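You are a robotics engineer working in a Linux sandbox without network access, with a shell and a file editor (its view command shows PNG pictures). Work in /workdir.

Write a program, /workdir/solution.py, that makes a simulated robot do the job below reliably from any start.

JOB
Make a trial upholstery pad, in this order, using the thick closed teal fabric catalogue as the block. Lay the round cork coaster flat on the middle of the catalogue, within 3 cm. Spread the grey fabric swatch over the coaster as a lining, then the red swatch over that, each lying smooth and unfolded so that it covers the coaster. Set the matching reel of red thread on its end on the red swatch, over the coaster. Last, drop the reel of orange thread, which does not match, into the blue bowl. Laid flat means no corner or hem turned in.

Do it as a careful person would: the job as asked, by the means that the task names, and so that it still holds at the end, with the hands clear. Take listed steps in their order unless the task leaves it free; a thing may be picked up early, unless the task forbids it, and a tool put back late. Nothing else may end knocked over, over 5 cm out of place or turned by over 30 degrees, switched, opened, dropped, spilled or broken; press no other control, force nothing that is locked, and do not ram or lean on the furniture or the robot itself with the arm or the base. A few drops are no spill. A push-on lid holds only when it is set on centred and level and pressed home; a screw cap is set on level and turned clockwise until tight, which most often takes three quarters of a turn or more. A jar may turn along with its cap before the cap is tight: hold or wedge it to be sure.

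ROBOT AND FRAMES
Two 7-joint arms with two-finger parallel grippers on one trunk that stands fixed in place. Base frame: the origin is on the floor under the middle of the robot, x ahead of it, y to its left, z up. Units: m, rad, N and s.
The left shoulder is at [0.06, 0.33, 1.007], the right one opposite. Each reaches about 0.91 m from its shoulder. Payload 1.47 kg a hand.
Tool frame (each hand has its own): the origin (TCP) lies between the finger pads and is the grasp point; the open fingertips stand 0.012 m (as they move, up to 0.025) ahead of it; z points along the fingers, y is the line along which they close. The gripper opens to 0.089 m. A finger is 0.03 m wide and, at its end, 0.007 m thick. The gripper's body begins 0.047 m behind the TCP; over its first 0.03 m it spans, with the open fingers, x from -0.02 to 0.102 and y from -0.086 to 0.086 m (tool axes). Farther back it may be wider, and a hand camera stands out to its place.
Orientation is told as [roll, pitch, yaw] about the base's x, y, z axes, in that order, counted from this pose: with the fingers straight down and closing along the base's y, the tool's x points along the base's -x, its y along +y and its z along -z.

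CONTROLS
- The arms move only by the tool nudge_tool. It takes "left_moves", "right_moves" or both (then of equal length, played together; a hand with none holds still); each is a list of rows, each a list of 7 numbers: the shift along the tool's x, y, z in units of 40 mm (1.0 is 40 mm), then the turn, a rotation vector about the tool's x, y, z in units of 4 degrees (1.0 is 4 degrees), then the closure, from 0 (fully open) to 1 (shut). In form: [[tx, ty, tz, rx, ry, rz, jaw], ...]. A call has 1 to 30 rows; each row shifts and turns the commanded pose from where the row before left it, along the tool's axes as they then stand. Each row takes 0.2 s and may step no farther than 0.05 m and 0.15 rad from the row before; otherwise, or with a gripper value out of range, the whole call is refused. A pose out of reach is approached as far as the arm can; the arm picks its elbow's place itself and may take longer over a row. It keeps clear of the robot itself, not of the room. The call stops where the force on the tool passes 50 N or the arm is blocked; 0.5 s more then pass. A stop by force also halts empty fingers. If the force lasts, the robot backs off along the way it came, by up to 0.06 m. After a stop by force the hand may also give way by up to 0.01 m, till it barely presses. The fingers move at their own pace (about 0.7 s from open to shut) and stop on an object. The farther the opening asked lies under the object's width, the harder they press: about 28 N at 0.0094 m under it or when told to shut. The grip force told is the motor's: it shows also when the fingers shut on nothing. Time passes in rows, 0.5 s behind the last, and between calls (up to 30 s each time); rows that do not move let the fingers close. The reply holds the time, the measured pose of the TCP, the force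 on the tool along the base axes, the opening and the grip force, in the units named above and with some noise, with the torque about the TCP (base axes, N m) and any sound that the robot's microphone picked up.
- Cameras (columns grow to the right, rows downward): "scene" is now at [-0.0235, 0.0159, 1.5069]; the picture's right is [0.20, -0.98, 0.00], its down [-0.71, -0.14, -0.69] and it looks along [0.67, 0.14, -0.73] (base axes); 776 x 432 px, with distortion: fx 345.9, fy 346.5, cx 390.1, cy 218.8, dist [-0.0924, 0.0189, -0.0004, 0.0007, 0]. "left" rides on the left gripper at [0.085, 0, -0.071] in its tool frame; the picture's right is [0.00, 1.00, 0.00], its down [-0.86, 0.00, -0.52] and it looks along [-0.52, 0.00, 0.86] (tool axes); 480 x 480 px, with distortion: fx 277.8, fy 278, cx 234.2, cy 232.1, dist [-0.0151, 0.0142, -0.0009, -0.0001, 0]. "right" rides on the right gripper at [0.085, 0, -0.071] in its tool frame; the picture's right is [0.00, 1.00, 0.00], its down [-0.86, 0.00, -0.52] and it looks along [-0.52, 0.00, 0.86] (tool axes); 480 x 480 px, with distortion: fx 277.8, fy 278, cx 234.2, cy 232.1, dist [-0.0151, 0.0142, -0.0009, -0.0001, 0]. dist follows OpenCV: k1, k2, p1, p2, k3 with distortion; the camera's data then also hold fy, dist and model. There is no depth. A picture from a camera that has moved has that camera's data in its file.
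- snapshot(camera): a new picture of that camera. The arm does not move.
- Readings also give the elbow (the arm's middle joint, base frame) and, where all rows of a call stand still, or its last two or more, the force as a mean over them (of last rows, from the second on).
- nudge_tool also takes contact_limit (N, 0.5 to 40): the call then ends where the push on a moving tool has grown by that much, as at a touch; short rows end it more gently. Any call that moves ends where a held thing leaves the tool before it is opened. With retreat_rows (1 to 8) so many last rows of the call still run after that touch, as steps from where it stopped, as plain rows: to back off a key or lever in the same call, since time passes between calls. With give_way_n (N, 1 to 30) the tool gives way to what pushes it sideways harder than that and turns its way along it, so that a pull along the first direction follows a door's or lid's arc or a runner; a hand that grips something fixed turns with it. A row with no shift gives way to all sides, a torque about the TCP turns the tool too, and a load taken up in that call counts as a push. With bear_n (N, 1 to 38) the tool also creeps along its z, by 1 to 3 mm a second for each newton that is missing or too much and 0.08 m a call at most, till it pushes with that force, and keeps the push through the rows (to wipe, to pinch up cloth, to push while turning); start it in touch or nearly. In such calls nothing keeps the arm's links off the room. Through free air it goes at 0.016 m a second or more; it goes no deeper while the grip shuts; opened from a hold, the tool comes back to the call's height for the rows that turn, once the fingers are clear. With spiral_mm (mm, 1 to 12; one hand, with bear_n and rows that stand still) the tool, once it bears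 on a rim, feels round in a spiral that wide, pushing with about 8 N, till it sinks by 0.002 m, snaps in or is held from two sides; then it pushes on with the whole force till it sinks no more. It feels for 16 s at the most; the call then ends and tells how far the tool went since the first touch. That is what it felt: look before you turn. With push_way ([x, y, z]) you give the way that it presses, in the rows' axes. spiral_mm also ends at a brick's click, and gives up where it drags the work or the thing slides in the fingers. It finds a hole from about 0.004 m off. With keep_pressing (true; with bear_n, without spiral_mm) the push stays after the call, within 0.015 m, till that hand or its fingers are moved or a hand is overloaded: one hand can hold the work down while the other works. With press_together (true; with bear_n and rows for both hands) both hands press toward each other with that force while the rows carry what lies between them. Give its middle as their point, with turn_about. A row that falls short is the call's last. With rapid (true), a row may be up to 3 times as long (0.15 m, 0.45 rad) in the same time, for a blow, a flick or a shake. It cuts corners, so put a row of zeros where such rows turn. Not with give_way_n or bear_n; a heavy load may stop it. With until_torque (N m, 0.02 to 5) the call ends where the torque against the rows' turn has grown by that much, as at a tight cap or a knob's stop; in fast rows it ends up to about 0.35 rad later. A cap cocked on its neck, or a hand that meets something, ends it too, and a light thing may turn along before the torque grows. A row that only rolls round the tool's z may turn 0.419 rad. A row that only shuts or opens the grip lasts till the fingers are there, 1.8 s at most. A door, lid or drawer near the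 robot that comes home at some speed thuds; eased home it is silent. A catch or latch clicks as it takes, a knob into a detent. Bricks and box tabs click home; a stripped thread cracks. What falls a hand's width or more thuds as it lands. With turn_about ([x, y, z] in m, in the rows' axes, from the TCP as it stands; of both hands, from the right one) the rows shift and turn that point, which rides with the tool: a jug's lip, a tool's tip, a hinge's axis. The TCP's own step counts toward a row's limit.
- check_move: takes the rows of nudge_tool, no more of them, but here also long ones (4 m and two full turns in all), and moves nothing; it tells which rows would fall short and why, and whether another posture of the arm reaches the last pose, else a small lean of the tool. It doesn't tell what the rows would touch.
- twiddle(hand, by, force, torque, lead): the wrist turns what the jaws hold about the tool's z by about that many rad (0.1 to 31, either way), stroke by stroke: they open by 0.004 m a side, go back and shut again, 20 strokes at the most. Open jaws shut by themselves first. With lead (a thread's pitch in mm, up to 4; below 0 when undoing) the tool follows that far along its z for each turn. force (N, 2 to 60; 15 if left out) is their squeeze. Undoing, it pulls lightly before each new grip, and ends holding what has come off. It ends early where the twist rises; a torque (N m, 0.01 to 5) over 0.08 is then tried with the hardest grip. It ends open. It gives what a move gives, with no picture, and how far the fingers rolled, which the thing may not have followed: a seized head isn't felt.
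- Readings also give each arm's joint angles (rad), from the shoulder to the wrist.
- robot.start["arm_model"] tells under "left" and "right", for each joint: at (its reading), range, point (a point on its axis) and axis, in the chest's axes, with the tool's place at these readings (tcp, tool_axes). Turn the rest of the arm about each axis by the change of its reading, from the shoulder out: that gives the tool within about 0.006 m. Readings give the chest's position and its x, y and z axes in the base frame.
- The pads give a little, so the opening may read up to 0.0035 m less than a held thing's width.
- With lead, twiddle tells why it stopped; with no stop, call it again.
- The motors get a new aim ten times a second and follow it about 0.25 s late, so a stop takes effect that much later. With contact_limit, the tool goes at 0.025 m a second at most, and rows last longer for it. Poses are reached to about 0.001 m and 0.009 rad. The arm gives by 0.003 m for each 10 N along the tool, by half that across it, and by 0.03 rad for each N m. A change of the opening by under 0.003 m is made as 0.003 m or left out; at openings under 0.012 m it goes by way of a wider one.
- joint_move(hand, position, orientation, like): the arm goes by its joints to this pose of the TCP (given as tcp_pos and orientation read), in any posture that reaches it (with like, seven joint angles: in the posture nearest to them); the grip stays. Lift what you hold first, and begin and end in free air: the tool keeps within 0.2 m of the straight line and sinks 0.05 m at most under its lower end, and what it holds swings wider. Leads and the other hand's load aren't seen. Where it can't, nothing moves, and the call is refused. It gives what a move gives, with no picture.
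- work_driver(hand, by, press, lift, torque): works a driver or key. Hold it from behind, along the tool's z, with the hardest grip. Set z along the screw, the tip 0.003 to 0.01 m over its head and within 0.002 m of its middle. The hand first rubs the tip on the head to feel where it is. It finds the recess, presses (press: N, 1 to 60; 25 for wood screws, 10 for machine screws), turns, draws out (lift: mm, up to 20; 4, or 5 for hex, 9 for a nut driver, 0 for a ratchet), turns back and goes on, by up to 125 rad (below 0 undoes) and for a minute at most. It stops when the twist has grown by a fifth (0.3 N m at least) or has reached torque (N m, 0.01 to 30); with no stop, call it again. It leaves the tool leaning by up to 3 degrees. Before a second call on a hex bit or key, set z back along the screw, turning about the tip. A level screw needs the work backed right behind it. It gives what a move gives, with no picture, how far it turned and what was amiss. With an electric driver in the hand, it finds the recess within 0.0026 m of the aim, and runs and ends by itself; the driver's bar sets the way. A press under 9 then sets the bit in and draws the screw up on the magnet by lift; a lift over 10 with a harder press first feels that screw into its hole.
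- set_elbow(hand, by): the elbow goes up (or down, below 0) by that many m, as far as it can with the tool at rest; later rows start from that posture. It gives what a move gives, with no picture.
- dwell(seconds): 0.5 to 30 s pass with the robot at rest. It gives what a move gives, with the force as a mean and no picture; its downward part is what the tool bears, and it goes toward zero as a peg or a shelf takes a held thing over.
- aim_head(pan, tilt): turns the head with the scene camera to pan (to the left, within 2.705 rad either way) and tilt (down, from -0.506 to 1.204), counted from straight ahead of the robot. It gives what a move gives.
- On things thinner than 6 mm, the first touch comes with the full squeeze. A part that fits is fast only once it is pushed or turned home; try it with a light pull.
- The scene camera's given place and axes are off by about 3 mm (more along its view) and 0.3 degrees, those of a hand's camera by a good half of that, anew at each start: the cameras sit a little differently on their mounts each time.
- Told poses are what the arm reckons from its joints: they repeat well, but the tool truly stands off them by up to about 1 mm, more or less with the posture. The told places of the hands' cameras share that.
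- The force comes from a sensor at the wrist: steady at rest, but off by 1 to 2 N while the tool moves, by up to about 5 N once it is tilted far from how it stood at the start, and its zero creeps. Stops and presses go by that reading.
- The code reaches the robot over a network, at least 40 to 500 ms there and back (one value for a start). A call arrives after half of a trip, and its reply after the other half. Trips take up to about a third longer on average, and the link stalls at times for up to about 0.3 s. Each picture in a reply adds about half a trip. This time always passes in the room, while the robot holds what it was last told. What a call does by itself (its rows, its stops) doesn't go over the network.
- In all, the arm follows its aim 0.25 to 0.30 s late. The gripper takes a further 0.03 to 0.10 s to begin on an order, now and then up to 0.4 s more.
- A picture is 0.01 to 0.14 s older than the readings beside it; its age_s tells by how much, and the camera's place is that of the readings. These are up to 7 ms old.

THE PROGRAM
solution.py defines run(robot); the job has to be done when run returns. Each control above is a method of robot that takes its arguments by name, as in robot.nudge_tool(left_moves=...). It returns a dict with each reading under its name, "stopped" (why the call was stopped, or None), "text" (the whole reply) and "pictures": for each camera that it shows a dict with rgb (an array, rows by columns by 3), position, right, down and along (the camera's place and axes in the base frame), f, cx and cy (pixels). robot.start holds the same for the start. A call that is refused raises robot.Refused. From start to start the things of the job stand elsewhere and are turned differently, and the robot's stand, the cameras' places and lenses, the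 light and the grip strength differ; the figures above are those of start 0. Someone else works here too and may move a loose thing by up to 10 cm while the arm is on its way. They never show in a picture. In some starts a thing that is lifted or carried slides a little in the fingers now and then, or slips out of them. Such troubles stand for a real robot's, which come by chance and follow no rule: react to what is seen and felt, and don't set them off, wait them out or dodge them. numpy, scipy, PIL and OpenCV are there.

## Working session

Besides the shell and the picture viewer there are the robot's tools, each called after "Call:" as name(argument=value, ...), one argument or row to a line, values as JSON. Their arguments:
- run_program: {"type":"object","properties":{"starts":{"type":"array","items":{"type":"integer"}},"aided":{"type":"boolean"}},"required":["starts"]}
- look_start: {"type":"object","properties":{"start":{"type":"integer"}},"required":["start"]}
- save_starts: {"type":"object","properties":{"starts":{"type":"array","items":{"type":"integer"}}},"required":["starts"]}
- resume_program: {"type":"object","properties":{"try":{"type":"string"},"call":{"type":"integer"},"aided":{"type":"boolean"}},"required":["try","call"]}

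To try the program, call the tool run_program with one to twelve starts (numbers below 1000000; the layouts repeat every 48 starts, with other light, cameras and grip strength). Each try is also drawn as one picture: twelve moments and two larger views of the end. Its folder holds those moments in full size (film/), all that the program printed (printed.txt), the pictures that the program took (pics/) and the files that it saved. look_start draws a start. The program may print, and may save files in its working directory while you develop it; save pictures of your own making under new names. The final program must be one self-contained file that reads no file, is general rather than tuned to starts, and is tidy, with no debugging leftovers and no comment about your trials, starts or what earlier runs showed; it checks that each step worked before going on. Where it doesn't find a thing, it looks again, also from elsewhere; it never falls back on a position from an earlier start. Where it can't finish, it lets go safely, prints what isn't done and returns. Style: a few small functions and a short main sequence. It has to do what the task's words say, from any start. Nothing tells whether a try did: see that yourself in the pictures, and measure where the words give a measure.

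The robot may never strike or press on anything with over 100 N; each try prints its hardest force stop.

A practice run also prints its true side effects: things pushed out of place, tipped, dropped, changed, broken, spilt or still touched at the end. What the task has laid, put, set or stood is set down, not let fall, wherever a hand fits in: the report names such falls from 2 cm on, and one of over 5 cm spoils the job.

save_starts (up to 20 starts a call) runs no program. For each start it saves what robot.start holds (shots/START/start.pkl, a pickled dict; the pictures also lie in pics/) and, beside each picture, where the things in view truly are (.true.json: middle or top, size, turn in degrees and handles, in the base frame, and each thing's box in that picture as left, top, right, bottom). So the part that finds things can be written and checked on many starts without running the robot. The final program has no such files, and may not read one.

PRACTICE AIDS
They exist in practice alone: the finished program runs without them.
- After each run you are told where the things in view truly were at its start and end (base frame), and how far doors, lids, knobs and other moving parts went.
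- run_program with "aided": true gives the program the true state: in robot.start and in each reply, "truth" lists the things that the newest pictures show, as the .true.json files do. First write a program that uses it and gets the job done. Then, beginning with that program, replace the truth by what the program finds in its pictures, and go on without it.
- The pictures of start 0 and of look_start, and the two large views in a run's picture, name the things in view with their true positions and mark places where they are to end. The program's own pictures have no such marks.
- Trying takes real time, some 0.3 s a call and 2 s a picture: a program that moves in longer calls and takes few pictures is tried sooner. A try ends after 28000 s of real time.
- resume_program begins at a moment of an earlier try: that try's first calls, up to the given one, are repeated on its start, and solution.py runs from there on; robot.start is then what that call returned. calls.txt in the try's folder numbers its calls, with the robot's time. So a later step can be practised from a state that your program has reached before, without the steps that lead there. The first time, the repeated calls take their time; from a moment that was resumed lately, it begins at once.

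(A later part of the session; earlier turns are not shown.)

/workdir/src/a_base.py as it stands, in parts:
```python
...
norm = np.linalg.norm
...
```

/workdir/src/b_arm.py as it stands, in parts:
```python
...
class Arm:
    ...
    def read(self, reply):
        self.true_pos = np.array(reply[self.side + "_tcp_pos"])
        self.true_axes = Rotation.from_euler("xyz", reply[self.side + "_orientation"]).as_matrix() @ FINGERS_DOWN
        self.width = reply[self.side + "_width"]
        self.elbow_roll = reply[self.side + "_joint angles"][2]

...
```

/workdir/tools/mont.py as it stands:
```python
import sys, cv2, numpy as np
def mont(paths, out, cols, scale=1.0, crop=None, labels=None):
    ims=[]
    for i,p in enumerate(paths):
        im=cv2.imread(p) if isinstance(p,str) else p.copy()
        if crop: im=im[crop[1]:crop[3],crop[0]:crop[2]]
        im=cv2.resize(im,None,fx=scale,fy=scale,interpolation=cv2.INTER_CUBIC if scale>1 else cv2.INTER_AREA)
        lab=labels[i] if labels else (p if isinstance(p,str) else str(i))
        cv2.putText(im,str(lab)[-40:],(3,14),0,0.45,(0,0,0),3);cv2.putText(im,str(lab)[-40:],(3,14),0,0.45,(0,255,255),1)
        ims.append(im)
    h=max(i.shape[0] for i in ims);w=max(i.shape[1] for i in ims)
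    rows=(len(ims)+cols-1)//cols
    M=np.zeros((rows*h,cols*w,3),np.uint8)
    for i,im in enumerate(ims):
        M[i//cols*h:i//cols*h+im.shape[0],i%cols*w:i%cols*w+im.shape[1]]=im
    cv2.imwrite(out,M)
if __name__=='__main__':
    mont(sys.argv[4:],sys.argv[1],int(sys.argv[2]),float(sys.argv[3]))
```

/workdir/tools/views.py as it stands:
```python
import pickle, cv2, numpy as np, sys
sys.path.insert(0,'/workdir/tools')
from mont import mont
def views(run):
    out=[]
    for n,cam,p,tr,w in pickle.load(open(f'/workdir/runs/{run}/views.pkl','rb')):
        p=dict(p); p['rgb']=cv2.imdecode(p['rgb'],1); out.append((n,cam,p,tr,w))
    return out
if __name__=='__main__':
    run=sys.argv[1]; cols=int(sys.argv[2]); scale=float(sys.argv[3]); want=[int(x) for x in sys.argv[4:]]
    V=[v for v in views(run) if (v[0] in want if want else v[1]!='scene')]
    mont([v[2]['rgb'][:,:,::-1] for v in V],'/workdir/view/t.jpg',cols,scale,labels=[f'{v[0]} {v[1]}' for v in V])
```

Call:
run_program(
  starts=[2,14,15,18,31,39,44,47],
  aided=true,
)

```text
start 2: the program ran to its end; ended at 232 s after 127 calls; force stops 0; side effects: none; picture: runs/017_start2/film.png
truly, at the start (base frame, m): coaster middle [0.544, 0.41, 0.753], turned -28.0 degrees; fabric catalogue middle [0.658, 0.021, 0.764], turned -91.0 degrees; fabric swatch middle [0.846, 0.139, 0.751], its own corners [[0.779, 0.203, 0.751], [0.783, 0.074, 0.751], [0.912, 0.076, 0.751], [0.908, 0.205, 0.751]], 100% lying open; coaster top [0.544, 0.41, 0.756], turned -28.0 degrees; fabric swatch middle [0.846, -0.021, 0.751], its own corners [[0.784, 0.048, 0.752], [0.778, -0.082, 0.751], [0.907, -0.089, 0.751], [0.913, 0.041, 0.751]], 100% lying open; thread spool middle [0.576, -0.253,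 0.771], turned -138.0 degrees; thread spool middle [0.655, -0.287, 0.771], turned -177.0 degrees; slop bowl middle [0.619, -0.493, 0.793], turned -159.0 degrees
truly, at the end (base frame, m): fabric catalogue middle [0.658, 0.021, 0.764], turned -91.0 degrees; fabric swatch middle [0.671, 0.024, 0.783], its own corners [[0.59, 0.065, 0.779], [0.632, -0.057, 0.779], [0.754, -0.015, 0.779], [0.705, 0.105, 0.779]], 100% lying open; coaster top [0.664, 0.015, 0.784], turned 8.0 degrees; fabric swatch middle [0.662, 0.017, 0.785], its own corners [[0.596, 0.081, 0.781], [0.601, -0.048, 0.779], [0.725, -0.047, 0.779], [0.724, 0.082, 0.78]], 100% lying open; thread spool middle [0.663, 0.017, 0.808], turned -108.0 degrees; thread spool middle [0.613, -0.478, 0.777], turned 124.0 degrees; slop bowl middle [0.619, -0.493, 0.793], turned -159.0 degrees
truly, parts that move: fabric catalogue cover turns from 0 (shut) to 178 (open) degrees: -0 at the start, -0 to -0 on the way, -0 at the end; sewing drawer slides from 0 (shut) to 320 (open) mm: 0 at the start, 0 to 0 on the way, 0 at the end; sticky lint roll turns from 0 (shut) to 360 (open) degrees: -0 at the start, -0 to -0 on the way, -0 at the end; dial turns from 0 (shut) to 355 (open) degrees: 0 at the start, 0 to 0 on the way, 0 at the end; linen drawer slides from 0 (shut) to 320 (open) mm: 0 at the start, 0 to 0 on the way, 0 at the end; iron heat dial turns from 0 (shut) to 270 (open) degrees: 0 at the start, 0 to 0 on the way, 0 at the end

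start 14: the program ran to its end; ended at 343 s after 186 calls; force stops 0; side effects: none; picture: runs/017_start14/film.png
truly, at the start (base frame, m): coaster middle [0.489, 0.301, 0.753], turned 132.0 degrees; fabric catalogue middle [0.497, 0.068, 0.764], turned 135.0 degrees; fabric swatch middle [0.746, 0.139, 0.751], its own corners [[0.679, 0.203, 0.751], [0.683, 0.074, 0.751], [0.812, 0.076, 0.751], [0.808, 0.205, 0.751]], 100% lying open; coaster top [0.489, 0.301, 0.756], turned 132.0 degrees; fabric swatch middle [0.746, -0.021, 0.751], its own corners [[0.684, 0.047, 0.752], [0.678, -0.082, 0.751], [0.807, -0.089, 0.751], [0.813, 0.04, 0.751]], 100% lying open; thread spool middle [0.451, -0.125, 0.771], turned 176.0 degrees; thread spool middle [0.441, -0.271, 0.771], turned -30.0 degrees; slop bowl middle [0.516, -0.535, 0.793], turned 156.0 degrees; fabric catalogue cover middle [0.495, 0.065, 0.776], turned to -0.0 degrees (shut 0.0, open 178.0); spare sofa leg middle [0.75, -0.21, 0.879], turned -86.0 degrees; spare corner block middle [0.75, -0.21, 0.769], turned -86.0 degrees
truly, at the end (base frame, m): fabric catalogue middle [0.497, 0.068, 0.764], turned 135.0 degrees; fabric swatch middle [0.515, 0.051, 0.783], its own corners [[0.476, 0.132, 0.78], [0.434, 0.011, 0.779], [0.557, -0.031, 0.779], [0.593, 0.094, 0.779]], 100% lying open; coaster top [0.501, 0.066, 0.784], turned 169.0 degrees; fabric swatch middle [0.501, 0.063, 0.786], its own corners [[0.41, 0.057, 0.779], [0.508, -0.026, 0.779], [0.591, 0.066, 0.78], [0.496, 0.152, 0.779]], 100% lying open; thread spool middle [0.501, 0.064, 0.808], turned 161.0 degrees; thread spool middle [0.506, -0.522, 0.777], turned -140.0 degrees; slop bowl middle [0.516, -0.535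, 0.793], turned 156.0 degrees
truly, parts that move: fabric catalogue cover turns from 0 (shut) to 178 (open) degrees: -0 at the start, -0 to -0 on the way, -0 at the end; sewing drawer slides from 0 (shut) to 320 (open) mm: 0 at the start, 0 to 0 on the way, 0 at the end; sticky lint roll turns from 0 (shut) to 360 (open) degrees: -0 at the start, -0 to -0 on the way, -0 at the end; dial turns from 0 (shut) to 355 (open) degrees: 0 at the start, 0 to 0 on the way, 0 at the end; linen drawer slides from 0 (shut) to 320 (open) mm: 0 at the start, 0 to 0 on the way, 0 at the end; iron heat dial turns from 0 (shut) to 270 (open) degrees: 0 at the start, 0 to 0 on the way, 0 at the end

start 15: the program ran to its end; ended at 249 s after 136 calls; force stops 0; side effects: none; picture: runs/017_start15/film.png
truly, at the start (base frame, m): coaster middle [0.28, 0.565, 0.753], turned 134.0 degrees; fabric catalogue middle [0.471, 0.449, 0.764], turned -31.0 degrees; fabric swatch middle [0.535, 0.662, 0.751], its own corners [[0.442, 0.659, 0.751], [0.537, 0.571, 0.751], [0.626, 0.663, 0.751], [0.532, 0.752, 0.751]], 100% lying open; coaster top [0.28, 0.565, 0.756], turned 134.0 degrees; fabric swatch middle [0.648, 0.548, 0.751], its own corners [[0.556, 0.553, 0.752], [0.643, 0.457, 0.751], [0.74, 0.544, 0.751], [0.652, 0.639, 0.751]], 100% lying open; thread spool middle [0.377, 0.337, 0.771], turned 26.0 degrees; thread spool middle [0.578, 0.246, 0.771], turned -45.0 degrees; slop bowl middle [0.807, 0.107, 0.793], turned 171.0 degrees; fabric catalogue cover middle [0.473, 0.452, 0.776], turned to -0.0 degrees (shut 0.0, open 178.0)
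truly, at the end (base frame, m): fabric catalogue middle [0.471, 0.449, 0.764], turned -31.0 degrees; fabric swatch middle [0.477, 0.453, 0.783], its own corners [[0.389, 0.427, 0.779], [0.503, 0.366, 0.779], [0.565, 0.479, 0.779], [0.45, 0.538, 0.779]], 100% lying open; coaster top [0.475, 0.45, 0.784], turned 150.0 degrees; fabric swatch middle [0.465, 0.448, 0.785], its own corners [[0.375, 0.446, 0.779], [0.469, 0.358, 0.779], [0.555, 0.454, 0.781], [0.455, 0.535, 0.781]], 100% lying open; thread spool middle [0.476, 0.45, 0.808], turned 0.0 degrees; thread spool middle [0.808, 0.109, 0.777], turned -42.0 degrees; slop bowl middle [0.807, 0.107, 0.793], turned 171.0 degrees
truly, parts that move: fabric catalogue cover turns from 0 (shut) to 178 (open) degrees: -0 at the start, -0 to -0 on the way, -0 at the end; sticky lint roll turns from 0 (shut) to 360 (open) degrees: -0 at the start, -0 to -0 on the way, -0 at the end; sewing drawer slides from 0 (shut) to 320 (open) mm: 0 at the start, 0 to 0 on the way, 0 at the end; dial turns from 0 (shut) to 355 (open) degrees: 0 at the start, 0 to 0 on the way, 0 at the end; linen drawer slides from 0 (shut) to 320 (open) mm: 0 at the start, 0 to 0 on the way, 0 at the end; iron heat dial turns from 0 (shut) to 270 (open) degrees: 0 at the start, 0 to 0 on the way, 0 at the end

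start 18: the program ran to its end; ended at 259 s after 138 calls; force stops 0; side effects: none; picture: runs/017_start18/film.png
truly, at the start (base frame, m): coaster middle [0.56, 0.315, 0.753], turned -57.0 degrees; fabric catalogue middle [0.587, -0.089, 0.764], turned 13.0 degrees; fabric swatch middle [0.796, 0.039, 0.751], its own corners [[0.729, 0.103, 0.751], [0.733, -0.026, 0.751], [0.862, -0.024, 0.751], [0.858, 0.105, 0.751]], 100% lying open; coaster top [0.56, 0.315, 0.756], turned -57.0 degrees; fabric swatch middle [0.796, -0.121, 0.751], its own corners [[0.734, -0.052, 0.752], [0.728, -0.182, 0.751], [0.857, -0.189, 0.751], [0.863, -0.059, 0.751]], 100% lying open; thread spool middle [0.693, -0.319, 0.771], turned -123.0 degrees; thread spool middle [0.612, -0.234, 0.771], turned -36.0 degrees; slop bowl middle [0.553, -0.359, 0.793], turned -11.0 degrees; fabric catalogue cover middle [0.587, -0.086, 0.776], turned to -0.0 degrees (shut 0.0, open 178.0)
truly, at the end (base frame, m): coaster middle [0.584, -0.09, 0.781], turned -28.0 degrees; fabric catalogue middle [0.587, -0.089, 0.764], turned 13.0 degrees; fabric swatch middle [0.582, -0.088, 0.783], its own corners [[0.511, -0.032, 0.779], [0.528, -0.16, 0.78], [0.655, -0.142, 0.779], [0.634, -0.016, 0.779]], 100% lying open; coaster top [0.584, -0.09, 0.784], turned -28.0 degrees; fabric swatch middle [0.584, -0.087, 0.785], its own corners [[0.504, -0.041, 0.78], [0.541, -0.165, 0.781], [0.66, -0.133, 0.779], [0.628, -0.008, 0.78]], 100% lying open; thread spool middle [0.577, -0.086, 0.808], turned -2.0 degrees; thread spool middle [0.554, -0.357, 0.777], turned 9.0 degrees; slop bowl middle [0.553, -0.359, 0.793], turned -11.0 degrees
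truly, parts that move: fabric catalogue cover turns from 0 (shut) to 178 (open) degrees: -0 at the start, -0 to -0 on the way, -0 at the end; sewing drawer slides from 0 (shut) to 320 (open) mm: 0 at the start, 0 to 0 on the way, 0 at the end; sticky lint roll turns from 0 (shut) to 360 (open) degrees: -0 at the start, -0 to -0 on the way, -0 at the end; dial turns from 0 (shut) to 355 (open) degrees: 0 at the start, 0 to 0 on the way, 0 at the end

start 31: the program ran to its end; ended at 279 s after 130 calls; force stops 0; side effects: none; picture: runs/017_start31/film.png
truly, at the start (base frame, m): coaster middle [0.611, 0.249, 0.753], turned -14.0 degrees; fabric catalogue middle [0.58, 0.041, 0.764], turned -74.0 degrees; fabric swatch middle [0.796, 0.089, 0.751], its own corners [[0.729, 0.153, 0.751], [0.733, 0.024, 0.751], [0.862, 0.026, 0.751], [0.858, 0.155, 0.751]], 100% lying open; coaster top [0.611, 0.249, 0.756], turned -14.0 degrees; fabric swatch middle [0.796, -0.071, 0.751], its own corners [[0.734, -0.003, 0.752], [0.728, -0.132, 0.751], [0.857, -0.139, 0.751], [0.863, -0.01, 0.751]], 100% lying open; thread spool middle [0.483, -0.275, 0.771], turned -178.0 degrees; thread spool middle [0.591, -0.292, 0.771], turned -53.0 degrees; slop bowl middle [0.527, -0.473, 0.793], turned 140.0 degrees; fabric catalogue cover middle [0.583, 0.042, 0.776], turned to -0.0 degrees (shut 0.0, open 178.0)
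truly, at the end (base frame, m): fabric catalogue middle [0.58, 0.041, 0.764], turned -74.0 degrees; fabric swatch middle [0.577, 0.036, 0.783], its own corners [[0.617, 0.117, 0.779], [0.495, 0.075, 0.779], [0.539, -0.047, 0.779], [0.66, 0.002, 0.779]], 100% lying open; coaster top [0.579, 0.042, 0.784], turned 7.0 degrees; fabric swatch middle [0.575, 0.044, 0.785], its own corners [[0.489, 0.075, 0.781], [0.545, -0.041, 0.781], [0.658, 0.01, 0.781], [0.606, 0.128, 0.779]], 100% lying open; thread spool middle [0.577, 0.039, 0.808], turned -133.0 degrees; thread spool middle [0.526, -0.472, 0.777], turned -57.0 degrees; slop bowl middle [0.527, -0.473, 0.793], turned 140.0 degrees
truly, parts that move: fabric catalogue cover turns from 0 (shut) to 178 (open) degrees: -0 at the start, -0 to -0 on the way, -0 at the end; sewing drawer slides from 0 (shut) to 320 (open) mm: 0 at the start, 0 to 0 on the way, 0 at the end; sticky lint roll turns from 0 (shut) to 360 (open) degrees: -0 at the start, -0 to -0 on the way, -0 at the end; dial turns from 0 (shut) to 355 (open) degrees: 0 at the start, 0 to 0 on the way, 0 at the end; linen drawer slides from 0 (shut) to 320 (open) mm: 0 at the start, 0 to 0 on the way, 0 at the end

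start 39: the program ran to its end; ended at 231 s after 123 calls; force stops 0; side effects: none; picture: runs/017_start39/film.png
truly, at the start (base frame, m): coaster middle [0.645, 0.312, 0.753], turned -142.0 degrees; fabric catalogue middle [0.529, 0.064, 0.764], turned 105.0 degrees; fabric swatch middle [0.796, 0.089, 0.751], its own corners [[0.729, 0.153, 0.751], [0.733, 0.024, 0.751], [0.862, 0.026, 0.751], [0.858, 0.155, 0.751]], 100% lying open; coaster top [0.645, 0.312, 0.756], turned -142.0 degrees; fabric swatch middle [0.796, -0.071, 0.751], its own corners [[0.734, -0.003, 0.752], [0.728, -0.132, 0.751], [0.857, -0.139, 0.751], [0.863, -0.01, 0.751]], 100% lying open; thread spool middle [0.475, -0.202, 0.771], turned -34.0 degrees; thread spool middle [0.742, -0.161, 0.771], turned 15.0 degrees; slop bowl middle [0.509, -0.41, 0.793], turned 116.0 degrees; fabric catalogue cover middle [0.526, 0.063, 0.776], turned to -0.0 degrees (shut 0.0, open 178.0)
truly, at the end (base frame, m): coaster middle [0.528, 0.06, 0.781], turned -115.0 degrees; fabric catalogue middle [0.529, 0.064, 0.764], turned 105.0 degrees; fabric swatch middle [0.538, 0.065, 0.783], its own corners [[0.589, 0.14, 0.779], [0.463, 0.114, 0.779], [0.489, -0.012, 0.779], [0.615, 0.018, 0.779]], 100% lying open; coaster top [0.528, 0.06, 0.784], turned -115.0 degrees; fabric swatch middle [0.526, 0.065, 0.785], its own corners [[0.446, 0.108, 0.779], [0.485, -0.015, 0.78], [0.607, 0.024, 0.781], [0.563, 0.145, 0.779]], 100% lying open; thread spool middle [0.528, 0.061, 0.808], turned 12.0 degrees; thread spool middle [0.51, -0.409, 0.777], turned 10.0 degrees; slop bowl middle [0.509, -0.41, 0.793], turned 116.0 degrees
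truly, parts that move: fabric catalogue cover turns from 0 (shut) to 178 (open) degrees: -0 at the start, -0 to -0 on the way, -0 at the end; sewing drawer slides from 0 (shut) to 320 (open) mm: 0 at the start, 0 to 0 on the way, 0 at the end; sticky lint roll turns from 0 (shut) to 360 (open) degrees: -0 at the start, -0 to -0 on the way, -0 at the end; dial turns from 0 (shut) to 355 (open) degrees: 0 at the start, 0 to 0 on the way, 0 at the end; linen drawer slides from 0 (shut) to 320 (open) mm: 0 at the start, 0 to 0 on the way, 0 at the end

start 44: the program ran to its end; ended at 249 s after 131 calls; force stops 0; side effects: none; picture: runs/017_start44/film.png
truly, at the start (base frame, m): coaster middle [0.707, 0.373, 0.753], turned -4.0 degrees; fabric catalogue middle [0.611, 0.087, 0.764], turned 149.0 degrees; fabric swatch middle [0.846, 0.139, 0.751], its own corners [[0.779, 0.203, 0.751], [0.783, 0.074, 0.751], [0.912, 0.076, 0.751], [0.908, 0.205, 0.751]], 100% lying open; coaster top [0.707, 0.373, 0.756], turned -4.0 degrees; fabric swatch middle [0.846, -0.021, 0.751], its own corners [[0.784, 0.047, 0.752], [0.778, -0.082, 0.751], [0.907, -0.089, 0.751], [0.913, 0.04, 0.751]], 100% lying open; thread spool middle [0.645, -0.167, 0.771], turned -38.0 degrees; thread spool middle [0.749, -0.25, 0.771], turned -86.0 degrees; slop bowl middle [0.559, -0.508, 0.793], turned -123.0 degrees; fabric catalogue cover middle [0.609, 0.084, 0.776], turned to -0.0 degrees (shut 0.0, open 178.0)
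truly, at the end (base frame, m): fabric catalogue middle [0.611, 0.087, 0.764], turned 149.0 degrees; fabric swatch middle [0.611, 0.082, 0.783], its own corners [[0.59, 0.171, 0.779], [0.524, 0.06, 0.779], [0.635, -0.005, 0.779], [0.697, 0.108, 0.779]], 100% lying open; coaster top [0.611, 0.083, 0.784], turned 24.0 degrees; fabric swatch middle [0.614, 0.083, 0.785], its own corners [[0.525, 0.062, 0.781], [0.637, -0.003, 0.781], [0.701, 0.103, 0.78], [0.593, 0.17, 0.78]], 100% lying open; thread spool middle [0.609, 0.085, 0.808], turned 7.0 degrees; thread spool middle [0.553, -0.493, 0.777], turned -141.0 degrees; slop bowl middle [0.559, -0.508, 0.793], turned -123.0 degrees
truly, parts that move: fabric catalogue cover turns from 0 (shut) to 178 (open) degrees: -0 at the start, -0 to -0 on the way, -0 at the end; sewing drawer slides from 0 (shut) to 320 (open) mm: 0 at the start, 0 to 0 on the way, 0 at the end; sticky lint roll turns from 0 (shut) to 360 (open) degrees: -0 at the start, -0 to -0 on the way, -0 at the end; dial turns from 0 (shut) to 355 (open) degrees: 0 at the start, 0 to 0 on the way, 0 at the end; linen drawer slides from 0 (shut) to 320 (open) mm: 0 at the start, 0 to 0 on the way, 0 at the end; iron heat dial turns from 0 (shut) to 270 (open) degrees: 0 at the start, 0 to 0 on the way, 0 at the end

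start 47: the program ran to its end; ended at 268 s after 124 calls; force stops 0; side effects: none; picture: runs/017_start47/film.png
truly, at the start (base frame, m): coaster middle [0.487, 0.447, 0.753], turned 94.0 degrees; fabric catalogue middle [0.538, 0.092, 0.764], turned 8.0 degrees; fabric swatch middle [0.746, 0.089, 0.751], its own corners [[0.679, 0.153, 0.751], [0.683, 0.024, 0.751], [0.812, 0.026, 0.751], [0.808, 0.155, 0.751]], 100% lying open; coaster top [0.487, 0.447, 0.756], turned 94.0 degrees; fabric swatch middle [0.746, -0.071, 0.751], its own corners [[0.684, -0.002, 0.752], [0.678, -0.132, 0.751], [0.807, -0.139, 0.751], [0.813, -0.009, 0.751]], 100% lying open; thread spool middle [0.428, -0.16, 0.771], turned 99.0 degrees; thread spool middle [0.622, -0.316, 0.771], turned 77.0 degrees; slop bowl middle [0.472, -0.329, 0.793], turned 45.0 degrees; fabric catalogue cover middle [0.538, 0.095, 0.776], turned to -0.0 degrees (shut 0.0, open 178.0)
truly, at the end (base frame, m): coaster middle [0.543, 0.093, 0.781], turned 128.0 degrees; fabric catalogue middle [0.538, 0.092, 0.764], turned 8.0 degrees; fabric swatch middle [0.546, 0.095, 0.783], its own corners [[0.472, 0.148, 0.779], [0.494, 0.021, 0.779], [0.621, 0.044, 0.779], [0.594, 0.17, 0.779]], 100% lying open; coaster top [0.543, 0.093, 0.784], turned 128.0 degrees; fabric swatch middle [0.543, 0.091, 0.785], its own corners [[0.468, 0.145, 0.78], [0.491, 0.017, 0.78], [0.614, 0.036, 0.78], [0.595, 0.164, 0.781]], 100% lying open; thread spool middle [0.54, 0.097, 0.808], turned 144.0 degrees; thread spool middle [0.47, -0.328, 0.777], turned 155.0 degrees; slop bowl middle [0.472, -0.329, 0.793], turned 45.0 degrees
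truly, parts that move: fabric catalogue cover turns from 0 (shut) to 178 (open) degrees: -0 at the start, -0 to -0 on the way, -0 at the end; sewing drawer slides from 0 (shut) to 320 (open) mm: 0 at the start, 0 to 0 on the way, 0 at the end; sticky lint roll turns from 0 (shut) to 360 (open) degrees: -0 at the start, -0 to -0 on the way, -0 at the end; dial turns from 0 (shut) to 355 (open) degrees: 0 at the start, 0 to 0 on the way, 0 at the end
```

```bash
cd /workdir; for s in 2 14 15 18 31 39 44 47; do echo "== $s"; grep -E '!!|False|NO|REFUSED' runs/017_start$s/log.txt | cut -c1-330; done; echo; grep -E 'SEE|>>|<<' runs/017_start14/log.txt | cut -c1-170
```

```text
== 2
[ 73  134.5]   nudge r [ 0.839 -0.02   0.892] w 0.0019 F [ 2.3  2.4 -0.2] q [ 0.5  1.3 -0.4  0.5  0.1  0.8  0.5] el 1.05  !! right hand out of reach, approached as far as the arm can: row 7 (row 7: the arm is stretched; short by 0.01 m and 0.0 rad)
== 14
[ 31   67.7]   nudge l [0.488 0.273 0.86 ] w 0.0 F [-0.8 -0.4  0.7] q [-0.6  0.1  0.4  2.5  1.3  0.9 -0.8] el 1.3  !! stopped in row 23 (left hand): the held thing left the tool; the commanded pose is now the measured one
[135  252.1] << take_reel False
[141  260.8] SEE reel's hole 0.00 NO [ 0.45  -0.157  0.75 ] 0 err [ 6. 56.] centre=[0.444, -0.213, 0.771] tilt=0
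[141  260.8] << take_reel False
== 15
[  4    8.2] SEE grey swatch 0.40 NO [0.896 0.284 0.75 ] 46 err [ 248. -264.] centre=[0.648, 0.548, 0.751] lies_open=1.0 top_z=0.752
[  7   14.8] SEE grey swatch 0.49 NO [0.055 0.329 0.75 ] 40 err [-480. -333.] centre=[0.535, 0.662, 0.751] lies_open=1.0 top_z=0.752
[ 77  145.6]   nudge l [0.629 0.57  0.812] w 0.0 F [-1.5  1.6  0.2] q [ 0.   0.5 -0.5  2.1 -0.5 -0.   0.9] el 1.23  !! stopped in row 3 (left hand): the held thing left the tool; the commanded pose is now the measured one
[ 77  145.6] << pinch_up False
== 18
[ 49   94.4] << pinch_up False
[ 54  101.5] SEE grey swatch 0.19 NO [0.616 0.089 0.75 ] -27 err [81. 53.] centre=[0.535, 0.036, 0.762] lies_open=0.92 top_z=0.81
== 31
== 39
[118  220.8]   nudge r [ 0.474 -0.404  1.01 ] w 0.0888 F [ 0.2 -0.1  0.3] q [-2.9  0.1  2.7  2.  -3.1 -0.8  3. ] el 1.3  !! right hand out of reach, approached as far as the arm can: row 3 (row 3: joint 1, 5 at its end (1 is at the shoulder); short by 0.019 m and 0.07 rad)
== 44
[ 77  148.1]   nudge r [ 0.845 -0.025  0.876] w 0.0019 F [ 0.   0.  -1.2] q [ 0.5  1.4 -0.4  0.4  0.1  0.9  0.5] el 1.02  !! right hand out of reach, approached as far as the arm can: row 6 (row 6: the arm is stretched; short by 0.008 m and 0.0 rad)
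== 47

[  5   12.8] SEE catalogue 0.92 ok [0.495 0.07  0.75 ] -45 err [-2.  2.] centre=[0.497, 0.068, 0.764] tilt=0
[  5   12.8] SEE coaster 0.72 ok [0.486 0.301 0.75 ] 4 err [-3. -0.] centre=[0.489, 0.301, 0.753] tilt=0
[  5   12.8] SEE grey swatch 0.90 ok [0.743 0.14  0.75 ] 1 err [-3.  1.] centre=[0.746, 0.139, 0.751] lies_open=1.0 top_z=0.752
[  5   12.8] SEE red swatch 0.70 ok [ 0.74 -0.02  0.75] -3 err [-6.  1.] centre=[0.746, -0.021, 0.751] lies_open=1.0 top_z=0.752
[  5   12.8] SEE red reel 0.30 ok [ 0.448 -0.123  0.75 ] 4 err [-3.  2.] centre=[0.451, -0.125, 0.771] tilt=0
[  5   12.8] SEE orange reel 0.61 ok [ 0.436 -0.268  0.75 ] 4 err [-5.  3.] centre=[0.441, -0.271, 0.771] tilt=0
[  5   12.8] SEE bowl 0.85 ok [ 0.506 -0.526  0.75 ] 4 err [-10.   9.] centre=[0.516, -0.535, 0.793] tilt=0
[  5   12.8] >> lay_coaster
[  8   18.3] SEE catalogue 0.83 ok [0.497 0.068 0.75 ] -45 err [ 0. -0.] centre=[0.497, 0.068, 0.764] tilt=0
[ 10   20.9] SEE table corner 0.64 ok [0.39  0.569 0.75 ] 0 
[ 12   23.0] SEE table corner 0.96 ok [0.393 0.572 0.75 ] -1 
[ 14   25.3] SEE coaster 0.89 ok [0.487 0.301 0.75 ] 4 err [-2. -0.] centre=[0.489, 0.301, 0.753] tilt=0
[ 14   25.3] >> push_coaster
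[ 22   45.2] SEE catalogue 0.84 ok [0.497 0.068 0.75 ] -45 err [ 0. -0.] centre=[0.497, 0.068, 0.764] tilt=0
[ 24   48.5] SEE coaster 0.89 ok [0.511 0.549 0.75 ] 4 err [-2. -1.] centre=[0.513, 0.55, 0.753] tilt=0
[ 24   48.5] >> scoop_coaster
[ 30   62.8] << scoop_coaster True
[ 37   74.9] SEE catalogue 0.84 ok [0.497 0.068 0.75 ] -45 err [ 0. -0.] centre=[0.497, 0.068, 0.764] tilt=0
[ 39   76.8] SEE coaster 0.89 ok [0.505 0.27  0.75 ] 4 err [-1. -2.] centre=[0.506, 0.272, 0.753] tilt=0
[ 41   77.8] SEE coaster 0.89 ok [0.505 0.271 0.75 ] 4 err [-1. -1.] centre=[0.506, 0.272, 0.753] tilt=0
[ 41   77.8] >> push_coaster
[ 48   88.6] SEE catalogue 0.84 ok [0.497 0.068 0.75 ] -45 err [ 0. -0.] centre=[0.497, 0.068, 0.764] tilt=0
[ 50   90.7] SEE coaster 0.85 ok [0.452 0.301 0.75 ] 4 err [-1.  0.] centre=[0.453, 0.301, 0.753] tilt=0
[ 50   90.7] >> push_coaster
[ 58  110.4] SEE catalogue 0.83 ok [0.497 0.068 0.75 ] -45 err [ 0. -0.] centre=[0.497, 0.068, 0.764] tilt=0
[ 60  113.7] SEE coaster 0.89 ok [0.56  0.548 0.75 ] 4 err [-2. -1.] centre=[0.562, 0.549, 0.753] tilt=0
[ 60  113.7] >> scoop_coaster
[ 66  127.7] << scoop_coaster True
[ 69  136.1] >> set_coaster_down
[ 77  150.4] SEE catalogue 0.84 ok [0.497 0.068 0.75 ] -45 err [ 0. -0.] centre=[0.497, 0.068, 0.764] tilt=0
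[ 79  151.7] SEE coaster 0.93 ok [0.501 0.067 0.778] 4 err [-0.  1.] centre=[0.501, 0.066, 0.781] tilt=0
[ 79  151.7] >> spread
[ 81  153.0] SEE catalogue 0.84 ok [0.497 0.068 0.75 ] -45 err [ 0. -0.] centre=[0.497, 0.068, 0.764] tilt=0
[ 83  155.3] SEE grey swatch 0.95 ok [0.747 0.14  0.75 ] 1 err [1. 1.] centre=[0.746, 0.139, 0.751] lies_open=1.0 top_z=0.752
[ 83  155.3] >> pinch_up
[ 87  168.5] << pinch_up True
[ 87  168.5] >> drape
[101  195.3] SEE catalogue 0.65 ok [0.496 0.065 0.75 ] -45 err [-1. -3.] centre=[0.497, 0.068, 0.764] tilt=0
[103  196.7] SEE grey swatch 0.78 ok [0.515 0.049 0.778] -19 err [-0. -2.] centre=[0.515, 0.051, 0.783] lies_open=1.0 top_z=0.789
[103  196.7] >> spread
[105  198.1] SEE catalogue 0.66 ok [0.496 0.066 0.75 ] -45 err [-1. -2.] centre=[0.497, 0.068, 0.764] tilt=0
[107  200.2] SEE red swatch 0.76 ok [ 0.745 -0.024  0.75 ] -3 err [-1. -3.] centre=[0.746, -0.021, 0.751] lies_open=1.0 top_z=0.752
[107  200.2] >> pinch_up
[111  213.7] << pinch_up True
[111  213.7] >> drape
[122  232.9] SEE catalogue 0.63 ok [0.496 0.065 0.75 ] -45 err [-1. -3.] centre=[0.497, 0.068, 0.764] tilt=0
[124  234.2] SEE red swatch 0.74 ok [0.501 0.062 0.778] -41 err [-0. -1.] centre=[0.501, 0.063, 0.786] lies_open=1.0 top_z=0.791
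[124  234.2] >> stand_red_reel
[129  243.1] SEE catalogue 0.68 ok [0.498 0.068 0.75 ] -45 err [ 1. -0.] centre=[0.497, 0.068, 0.764] tilt=0
[129  243.1] >> take_reel
[131  246.1] SEE reel's hole 0.93 ok [ 0.452 -0.125  0.75 ] 0 err [1. 0.] centre=[0.451, -0.125, 0.771] tilt=0
[135  252.1] << take_reel False
[139  258.0] SEE catalogue 0.68 ok [0.497 0.068 0.75 ] -45 err [ 0. -0.] centre=[0.497, 0.068, 0.764] tilt=0
[139  258.0] >> take_reel
[141  260.8] SEE reel's hole 0.00 NO [ 0.45  -0.157  0.75 ] 0 err [ 6. 56.] centre=[0.444, -0.213, 0.771] tilt=0
[141  260.8] << take_reel False
[147  270.1] SEE red reel 0.33 ok [ 0.44 -0.21  0.75] 4 err [-4.  3.] centre=[0.444, -0.213, 0.771] tilt=0
[150  274.9] SEE catalogue 0.64 ok [0.496 0.065 0.75 ] -45 err [-1. -3.] centre=[0.497, 0.068, 0.764] tilt=0
[150  274.9] >> take_reel
[152  277.9] SEE reel's hole 0.90 ok [ 0.443 -0.215  0.75 ] 0 err [-1. -2.] centre=[0.444, -0.213, 0.771] tilt=0
[156  283.4] << take_reel True
[156  283.4] >> carry_reel
[157  288.6] << carry_reel True
[166  303.2] SEE reel's hole 0.95 ok [0.5   0.062 0.786] 0 err [-1. -2.] centre=[0.501, 0.064, 0.808] tilt=0
[166  303.2] >> drop_orange_reel
[168  306.8] SEE bowl 0.90 ok [ 0.513 -0.535  0.75 ] 4 err [-3. -0.] centre=[0.516, -0.535, 0.793] tilt=0
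[168  306.8] >> take_reel
[170  310.2] SEE reel's hole 0.92 ok [ 0.44  -0.273  0.75 ] 0 err [-1. -2.] centre=[0.441, -0.271, 0.771] tilt=0
[174  316.1] << take_reel True
[174  316.1] >> carry_reel
[176  324.0] << carry_reel True
```

```bash
cd /workdir && awk '{n=substr($0,2,3)+0} n>=43 && n<=72' runs/017_start18/log.txt | cut -c1-190; echo; awk '{n=substr($0,2,3)+0} n>=84' runs/017_start39/log.txt | cut -c1-170; python3 tools/views.py 017_start18 6 0.6 45 52 54 
```

```text
[ 43   81.2] SEE catalogue 0.96 ok [ 0.587 -0.09   0.75 ] 13 err [-0. -1.] centre=[0.587, -0.089, 0.764] tilt=0
[ 44   84.3]   nudge l [0.673 0.093 0.92 ] w 0.0888 F [-0.3  0.2 -0.2] q [ 0.5  0.4 -0.1  2.   0.1  0.1 -0.1] el 1.26  
[ 45   84.3] SEE grey swatch 0.96 ok [0.796 0.039 0.75 ] 1 err [-0. -0.] centre=[0.796, 0.039, 0.751] lies_open=1.0 top_z=0.752
[ 45   84.3] >> pinch_up
[ 46   87.2]   nudge l [0.793 0.079 0.787] w 0.0268 F [-0.2  0.   0. ] q [ 0.6  1.  -0.4  1.3  0.1  0.3  0.4] el 1.12  
[ 47   88.7]   nudge l [0.793 0.079 0.781] w 0.0268 F [0.  0.  0.5] q [ 0.6  1.  -0.4  1.3  0.1  0.3  0.4] el 1.11 {'contact_limit': 2.0} 
[ 48   92.1]   nudge l [0.795 0.076 0.779] w 0.0016 F [ 0.3 -0.7  7.5] q [ 0.6  1.1 -0.4  1.3  0.1  0.3  0.4] el 1.11 {'bear_n': 8.0} 
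[ 49   94.4]   nudge l [0.793 0.031 0.919] w 0.0 F [-0.4  0.1 -0.2] q [ 0.7  0.9 -0.4  1.2  0.1  0.6  0.5] el 1.15  
[ 49   94.4] << pinch_up False
[ 50   95.8]   nudge l [0.792 0.03  0.919] w 0.0888 F [-0.3  0.1 -0.1] q [ 0.7  0.9 -0.4  1.2  0.1  0.6  0.5] el 1.15  
[ 51   98.5]   nudge l [ 0.482 -0.007  0.995] w 0.0888 F [ 0.  -0.1 -0.1] q [ 0.9 -0.1 -0.2  2.3 -0.   0.5  0. ] el 1.3  
[ 52   98.5] SEE catalogue 0.91 ok [ 0.587 -0.09   0.75 ] 13 err [-0. -1.] centre=[0.587, -0.089, 0.764] tilt=0
[ 53  101.5]   nudge l [0.665 0.089 0.919] w 0.0888 F [-0.2  0.5 -0.4] q [ 0.7  0.4 -0.3  2.   0.4  0.2 -0.3] el 1.26  
[ 54  101.5] SEE grey swatch 0.19 NO [0.616 0.089 0.75 ] -27 err [81. 53.] centre=[0.535, 0.036, 0.762] lies_open=0.92 top_z=0.81
[ 55  104.9]   nudge l [0.413 0.19  1.081] w 0.0888 F [-0.1  0.1  0. ] q [ 0.8 -0.5 -0.3  2.2 -0.2  1.2  0.2] el 1.29  
[ 56  107.9]   joint l [0.237 0.666 1.08 ] w 0.0888 F [0.2 0.  0.1] q [-1.1 -0.5  0.   2.2  0.   1.2 -0. ] el 1.29  
[ 58  109.0] SEE grey swatch 0.73 ok [0.547 0.036 0.75 ] -48 err [12.  0.] centre=[0.535, 0.036, 0.762] lies_open=0.92 top_z=0.81
[ 59  112.9]   joint l [0.386 0.134 1.079] w 0.0888 F [-0.1  0.2  0. ] q [ 0.5 -0.5 -0.   2.2 -0.   1.2  0. ] el 1.29  
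[ 60  114.5]   nudge l [0.468 0.085 0.929] w 0.0888 F [0.1 0.  0.1] q [ 0.5 -0.2  0.   2.5  0.   0.4 -0. ] el 1.31  
[ 61  114.5] SEE grey swatch 0.88 ok [0.534 0.031 0.75 ] -46 err [-1. -5.] centre=[0.535, 0.036, 0.762] lies_open=0.92 top_z=0.81
[ 61  114.5] >> pinch_up
[ 62  116.7]   nudge l [0.562 0.06  0.787] w 0.0271 F [-1.1  0.4 -1.3] q [ 0.1  0.5  0.5  2.1  1.7 -0.1 -2. ] el 1.24  
[ 63  118.2]   nudge l [0.562 0.06  0.781] w 0.0271 F [-0.4  0.6  0.7] q [ 0.1  0.5  0.5  2.   1.8 -0.1 -2.1] el 1.23 {'contact_limit': 2.0} 
[ 64  121.7]   nudge l [0.563 0.059 0.781] w 0.0019 F [0.6 0.1 7.6] q [ 0.2  0.5  0.5  2.   1.8 -0.1 -2.1] el 1.23 {'bear_n': 8.0} 
[ 65  124.8]   nudge l [0.525 0.026 0.924] w 0.0019 F [ 0.   0.4 -0.7] q [ 0.5  0.1  0.1  2.3  0.6  0.2 -0.8] el 1.3  
[ 65  124.8] << pinch_up True
[ 65  124.8] >> drape
[ 66  126.8]   nudge l [ 0.518 -0.104  0.962] w 0.0019 F [-0.1  0.4 -0.7] q [ 0.5  0.3  0.2  1.9  0.6  0.6 -1.1] el 1.28  
[ 68  131.7]   nudge l [ 0.618 -0.081  0.818] w 0.0019 F [-0.3  0.4 -0.4] q [ 0.4  0.7  0.2  1.6  0.7  0.5 -1.4] el 1.2  
[ 69  133.9]   nudge l [ 0.618 -0.08   0.818] w 0.04 F [-0.1  0.4 -0.3] q [ 0.4  0.7  0.2  1.6  0.7  0.5 -1.4] el 1.19  
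[ 70  135.0]   nudge l [ 0.617 -0.08   0.848] w 0.04 F [-0.3  0.5 -0.7] q [ 0.4  0.7  0.2  1.6  0.7  0.5 -1.3] el 1.21  
[ 71  136.2]   nudge l [ 0.617 -0.08   0.848] w 0.0 F [-0.1  0.5 -0.5] q [ 0.4  0.7  0.2  1.6  0.7  0.5 -1.3] el 1.21  
[ 72  137.2]   nudge l [ 0.621 -0.08   0.827] w 0.0 F [-0.2  0.6 -0.5] q [ 0.4  0.7  0.2  1.6  0.7  0.5 -1.4] el 1.2  

[ 84  162.2] SEE catalogue 0.74 ok [0.531 0.065 0.75 ] -75 err [2. 1.] centre=[0.529, 0.064, 0.764] tilt=0
[ 85  163.7]   nudge r [ 0.451 -0.003  0.954] w 0.0888 F [ 0.1 -0.2  0.5] q [ 1.2 -0.1 -0.5  2.4 -0.1  0.4  0.1] el 1.3  
[ 86  163.7] SEE red swatch 0.74 ok [0.528 0.066 0.778] 18 err [2. 1.] centre=[0.526, 0.065, 0.785] lies_open=1.0 top_z=0.791
[ 86  163.7] >> stand_red_reel
[ 87  165.2]   nudge r [ 0.441 -0.01   0.997] w 0.0888 F [ 0.2 -0.1  0.2] q [ 1.3 -0.2 -0.5  2.3 -0.2  0.6  0.2] el 1.3  
[ 88  165.2] SEE catalogue 0.73 ok [0.531 0.065 0.75 ] -75 err [2. 1.] centre=[0.529, 0.064, 0.764] tilt=0
[ 88  165.2] >> take_reel
[ 89  168.3]   nudge r [ 0.45  -0.196  0.875] w 0.0485 F [ 0.1 -0.2  0.4] q [ 0.3 -0.2 -0.1  2.7 -1.7  0.2  1.9] el 1.3  
[ 90  168.3] SEE reel's hole 0.91 ok [ 0.477 -0.202  0.75 ] 0 err [2. 0.] centre=[0.475, -0.202, 0.771] tilt=0
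[ 91  169.8]   nudge r [ 0.477 -0.202  0.825] w 0.0485 F [ 0.3 -0.1  0.1] q [ 0.4  0.  -0.1  2.5 -2.2  0.2  2.4] el 1.3  
[ 92  172.1]   nudge r [ 0.477 -0.202  0.785] w 0.0485 F [0.2 0.1 0.6] q [ 0.3  0.2 -0.1  2.5 -2.4  0.3  2.7] el 1.29 {'contact_limit': 3} 
[ 93  173.1]   nudge r [ 0.477 -0.201  0.785] w 0.0323 F [0.2 0.1 0.6] q [ 0.3  0.2 -0.1  2.5 -2.4  0.3  2.7] el 1.29  
[ 94  174.2]   nudge r [ 0.477 -0.201  0.785] w 0.0271 F [0.3 0.  0.7] q [ 0.3  0.2 -0.1  2.5 -2.4  0.3  2.7] el 1.29  
[ 94  174.2] << take_reel True
[ 94  174.2] >> carry_reel
[ 95  179.4]   nudge r [0.528 0.063 0.837] w 0.0271 F [0.2 0.  0.1] q [ 0.5  0.5  0.   1.8 -2.4 -0.2  2.2] el 1.23  
[ 95  179.4] << carry_reel True
[ 97  180.6]   nudge r [0.528 0.063 0.831] w 0.0271 F [0.1 0.3 0.4] q [ 0.5  0.6  0.1  1.8 -2.4 -0.2  2.2] el 1.23  
[ 98  182.3]   nudge r [0.529 0.062 0.821] w 0.0271 F [ 0.2 -0.1  1.1] q [ 0.4  0.6  0.1  1.8 -2.4 -0.1  2.2] el 1.23 {'contact_limit': 2.0} 
[ 99  183.8]   nudge r [0.529 0.062 0.821] w 0.0502 F [0.1 0.2 0.4] q [ 0.4  0.6  0.1  1.8 -2.4 -0.1  2.2] el 1.23  
[100  185.9]   nudge r [0.528 0.062 0.941] w 0.0888 F [0.2 0.2 0.3] q [ 0.9  0.4 -0.5  1.6 -2.4 -0.5  2.4] el 1.25  
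[101  187.2]   nudge r [0.455 0.001 0.936] w 0.0888 F [0.2 0.1 0.3] q [ 1.3  0.4 -0.8  1.8 -2.6 -0.7  2.7] el 1.27  
[102  187.2] SEE reel's hole 0.92 ok [0.529 0.063 0.786] 0 err [1. 2.] centre=[0.528, 0.061, 0.808] tilt=0
[102  187.2] >> drop_orange_reel
[103  189.3]   nudge r [ 0.351 -0.087  1.08 ] w 0.0888 F [0.4 0.3 0.8] q [ 2.   0.4 -1.7  1.7 -2.6 -1.4  2.7] el 1.28  
[104  193.9]   joint r [ 0.435 -0.39   1.08 ] w 0.0888 F [ 0.2 -0.1  0.4] q [-0.2 -0.5 -0.   2.2 -0.   1.2  0. ] el 1.29  
[105  195.0]   nudge r [ 0.435 -0.391  1.02 ] w 0.0888 F [0.3 0.2 0.5] q [-0.2 -0.5 -0.   2.5 -0.   0.9  0. ] el 1.29  
[106  195.0] SEE bowl 0.94 ok [ 0.511 -0.41   0.75 ] -4 err [2. 0.] centre=[0.509, -0.41, 0.793] tilt=0
[106  195.0] >> take_reel
[107  198.5]   nudge r [ 0.719 -0.157  0.876] w 0.0485 F [ 0.  -0.1  0.1] q [ 0.2  0.5  0.   1.8 -1.   0.2  1.2] el 1.23  
[108  198.5] SEE reel's hole 0.93 ok [ 0.745 -0.162  0.75 ] 0 err [ 3. -1.] centre=[0.742, -0.161, 0.771] tilt=0
[109  200.0]   nudge r [ 0.745 -0.161  0.826] w 0.0485 F [-0.2  0.   0.2] q [ 0.2  0.7 -0.   1.7 -1.1  0.1  1.2] el 1.2  
[110  202.3]   nudge r [ 0.745 -0.162  0.787] w 0.0485 F [ 0.  -0.1  0.4] q [ 0.3  0.8 -0.1  1.7 -1.2  0.1  1.4] el 1.18 {'contact_limit': 3} 
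[111  203.4]   nudge r [ 0.745 -0.162  0.786] w 0.032 F [0.2 0.  0.3] q [ 0.3  0.8 -0.1  1.7 -1.2  0.1  1.4] el 1.18  
[112  204.6]   nudge r [ 0.745 -0.162  0.786] w 0.0271 F [0.2 0.  0.4] q [ 0.3  0.8 -0.1  1.7 -1.2  0.1  1.4] el 1.18  
[112  204.6] << take_reel True
[112  204.6] >> carry_reel
[113  211.2]   nudge r [ 0.512 -0.41   0.886] w 0.0271 F [0.2 0.2 0.1] q [-1.7  0.2  1.4  2.3 -2.7 -0.1  2.3] el 1.29  
[113  211.2] << carry_reel True
[115  216.0]   nudge r [ 0.512 -0.41   0.829] w 0.0271 F [0.2 0.1 0.3] q [-1.4  0.3  1.1  2.4 -2.7  0.   2.2] el 1.27 {'contact_limit': 2.0} 
[116  217.5]   nudge r [ 0.512 -0.41   0.829] w 0.0502 F [0.3 0.  0.3] q [-1.4  0.3  1.1  2.4 -2.7  0.   2.2] el 1.27  
[117  219.6]   nudge r [ 0.511 -0.411  0.949] w 0.0888 F [0.1 0.2 0.3] q [-2.5  0.1  2.1  2.2 -2.8 -0.3  2.5] el 1.3  
[118  220.8]   nudge r [ 0.474 -0.404  1.01 ] w 0.0888 F [ 0.2 -0.1  0.3] q [-2.9  0.1  2.7  2.  -3.1 -0.8  3. ] el 1.3  !! right hand out of reach, approached as far as 
[119  225.7]   joint r [ 0.434 -0.396  1.079] w 0.0888 F [0.2 0.2 0.2] q [-0.2 -0.5 -0.   2.2 -0.   1.2  0. ] el 1.29  
[120  227.2]   nudge r [ 0.44  -0.397  0.959] w 0.0888 F [0.1 0.1 0.5] q [-0.2 -0.5 -0.   2.6 -0.   0.7  0. ] el 1.29  
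[122  228.9]   nudge r [ 0.434 -0.396  1.079] w 0.0888 F [0.  0.  0.2] q [-0.2 -0.5 -0.   2.2 -0.   1.2  0. ] el 1.29  
[123  231.0]   joint r [ 0.165 -0.695  1.08 ] w 0.0888 F [0.1 0.1 0.9] q [-1.2 -0.5 -0.   2.2 -0.   1.2  0. ] el 1.29  
```

View /workdir/view/t.jpg

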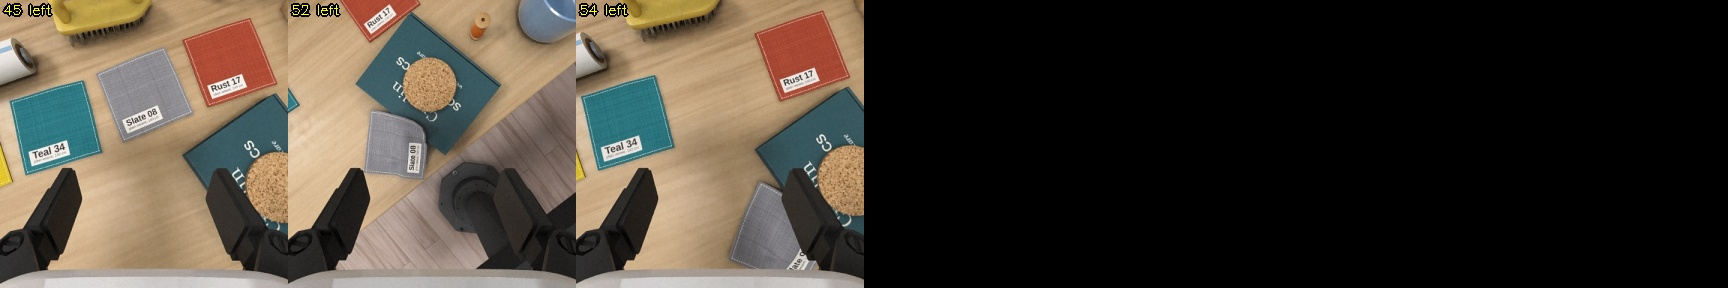

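```bash
cd /workdir && cat > tools/drapes.py <<'E'
import sys,re,glob,json; sys.path.insert(0,'/workdir/tools')
from views import *
np.set_printoptions(precision=1,suppress=True,linewidth=200)
ims=[];labs=[]
for run in sys.argv[1:]:
  for d in sorted(glob.glob(f'/workdir/runs/{run}*')):
    name=d.split('/')[-1]; V=views(name); L=open(d+'/log.txt').read().split('\n')
    for i,l in enumerate(L):
        if '>> drape' in l:
            n=int(l[1:4]); vs=[v for v in V if v[0]>n]
            if len(vs)<3: continue
            hang=vs[0]; p=hang[2]
            az=np.arctan2(-p['down'][1],-p['down'][0]); e1=np.array([np.cos(az),np.sin(az)]); e2=np.array([-e1[1],e1[0]])
            co=[t for v in V if v[0]<=vs[2][0] for t in v[3] if t['name']=='coaster']; co=np.array(co[-1].get('centre',co[-1].get('top')))[:2]
            col='grey' if 'grey' in [x for x in L[:i] if 'SEE' in x][-1] else 'red'
            sw=[t for t in vs[2][3] if t['name']=='fabric swatch' and np.linalg.norm(np.array(t['centre'][:2])-co)<0.08]
            if not sw: print(name,col,'not on pad'); continue
            t=max(sw,key=lambda t:t['centre'][2]); c=np.array(t['own_corners'])[:,:2]; e=np.array(t['centre'][:2])-co
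            side=-np.sign((np.array(p['position'][:2])-co)@e2)
            a=np.degrees(np.arctan2(*((c[1]-c[0])+(c[2]-c[3]))[::-1])-az); a=(a+45)%90-45
            margin=min(abs(np.cross(np.append(c[(k+1)%4]-c[k],0),np.append(co-c[k],0))[2])/np.linalg.norm(c[(k+1)%4]-c[k]) for k in range(4))-0.05
            tr=[x for x in hang[3] if x['name']=='fabric swatch' and x['centre'][2]>0.8]
            hc=''
            if tr:
                q=np.array(tr[0]['own_corners'])-np.append(co,0.784); q=np.c_[q[:,:2]@e1,q[:,:2]@e2*side,q[:,2]]*1000; q=q[np.argsort(q[:,2])]; hc=' '.join(str(x.round().astype(int)) for x in q)
            print(f"{name:12s} {col:4s} {hang[1][0]} side{side:+.0f} w{hang[4]:.4f} fwd {e@e1*1000:5.1f} pull {e@e2*side*1000:5.1f} turn {a*side:5.1f} margin {margin*1000:4.1f} open {t['lies_open']} top {t['top_z']} {hc}")
            ims+= [p['rgb'][120:440,80:400,::-1],vs[2][2]['rgb'][0:320,80:400,::-1]]; labs+=[f'{name[4:]} {col}']*2
mont(ims,'/workdir/view/t.jpg',8,0.72,labels=labs)
E
python3 tools/drapes.py 015 017
```

```text
Traceback (most recent call last):
  File "/workdir/tools/drapes.py", line 26, in <module>
    print(f"{name:12s} {col:4s} {hang[1][0]} side{side:+.0f} w{hang[4]:.4f} fwd {e@e1*1000:5.1f} pull {e@e2*side*1000:5.1f} turn {a*side:5.1f} margin {margin*1000:4.1f} open {t['lies_open']} top {t['top_z']} {hc}")
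                                                              ^^^^^^^^^^^^^
TypeError: unsupported format string passed to NoneType.__format__
```

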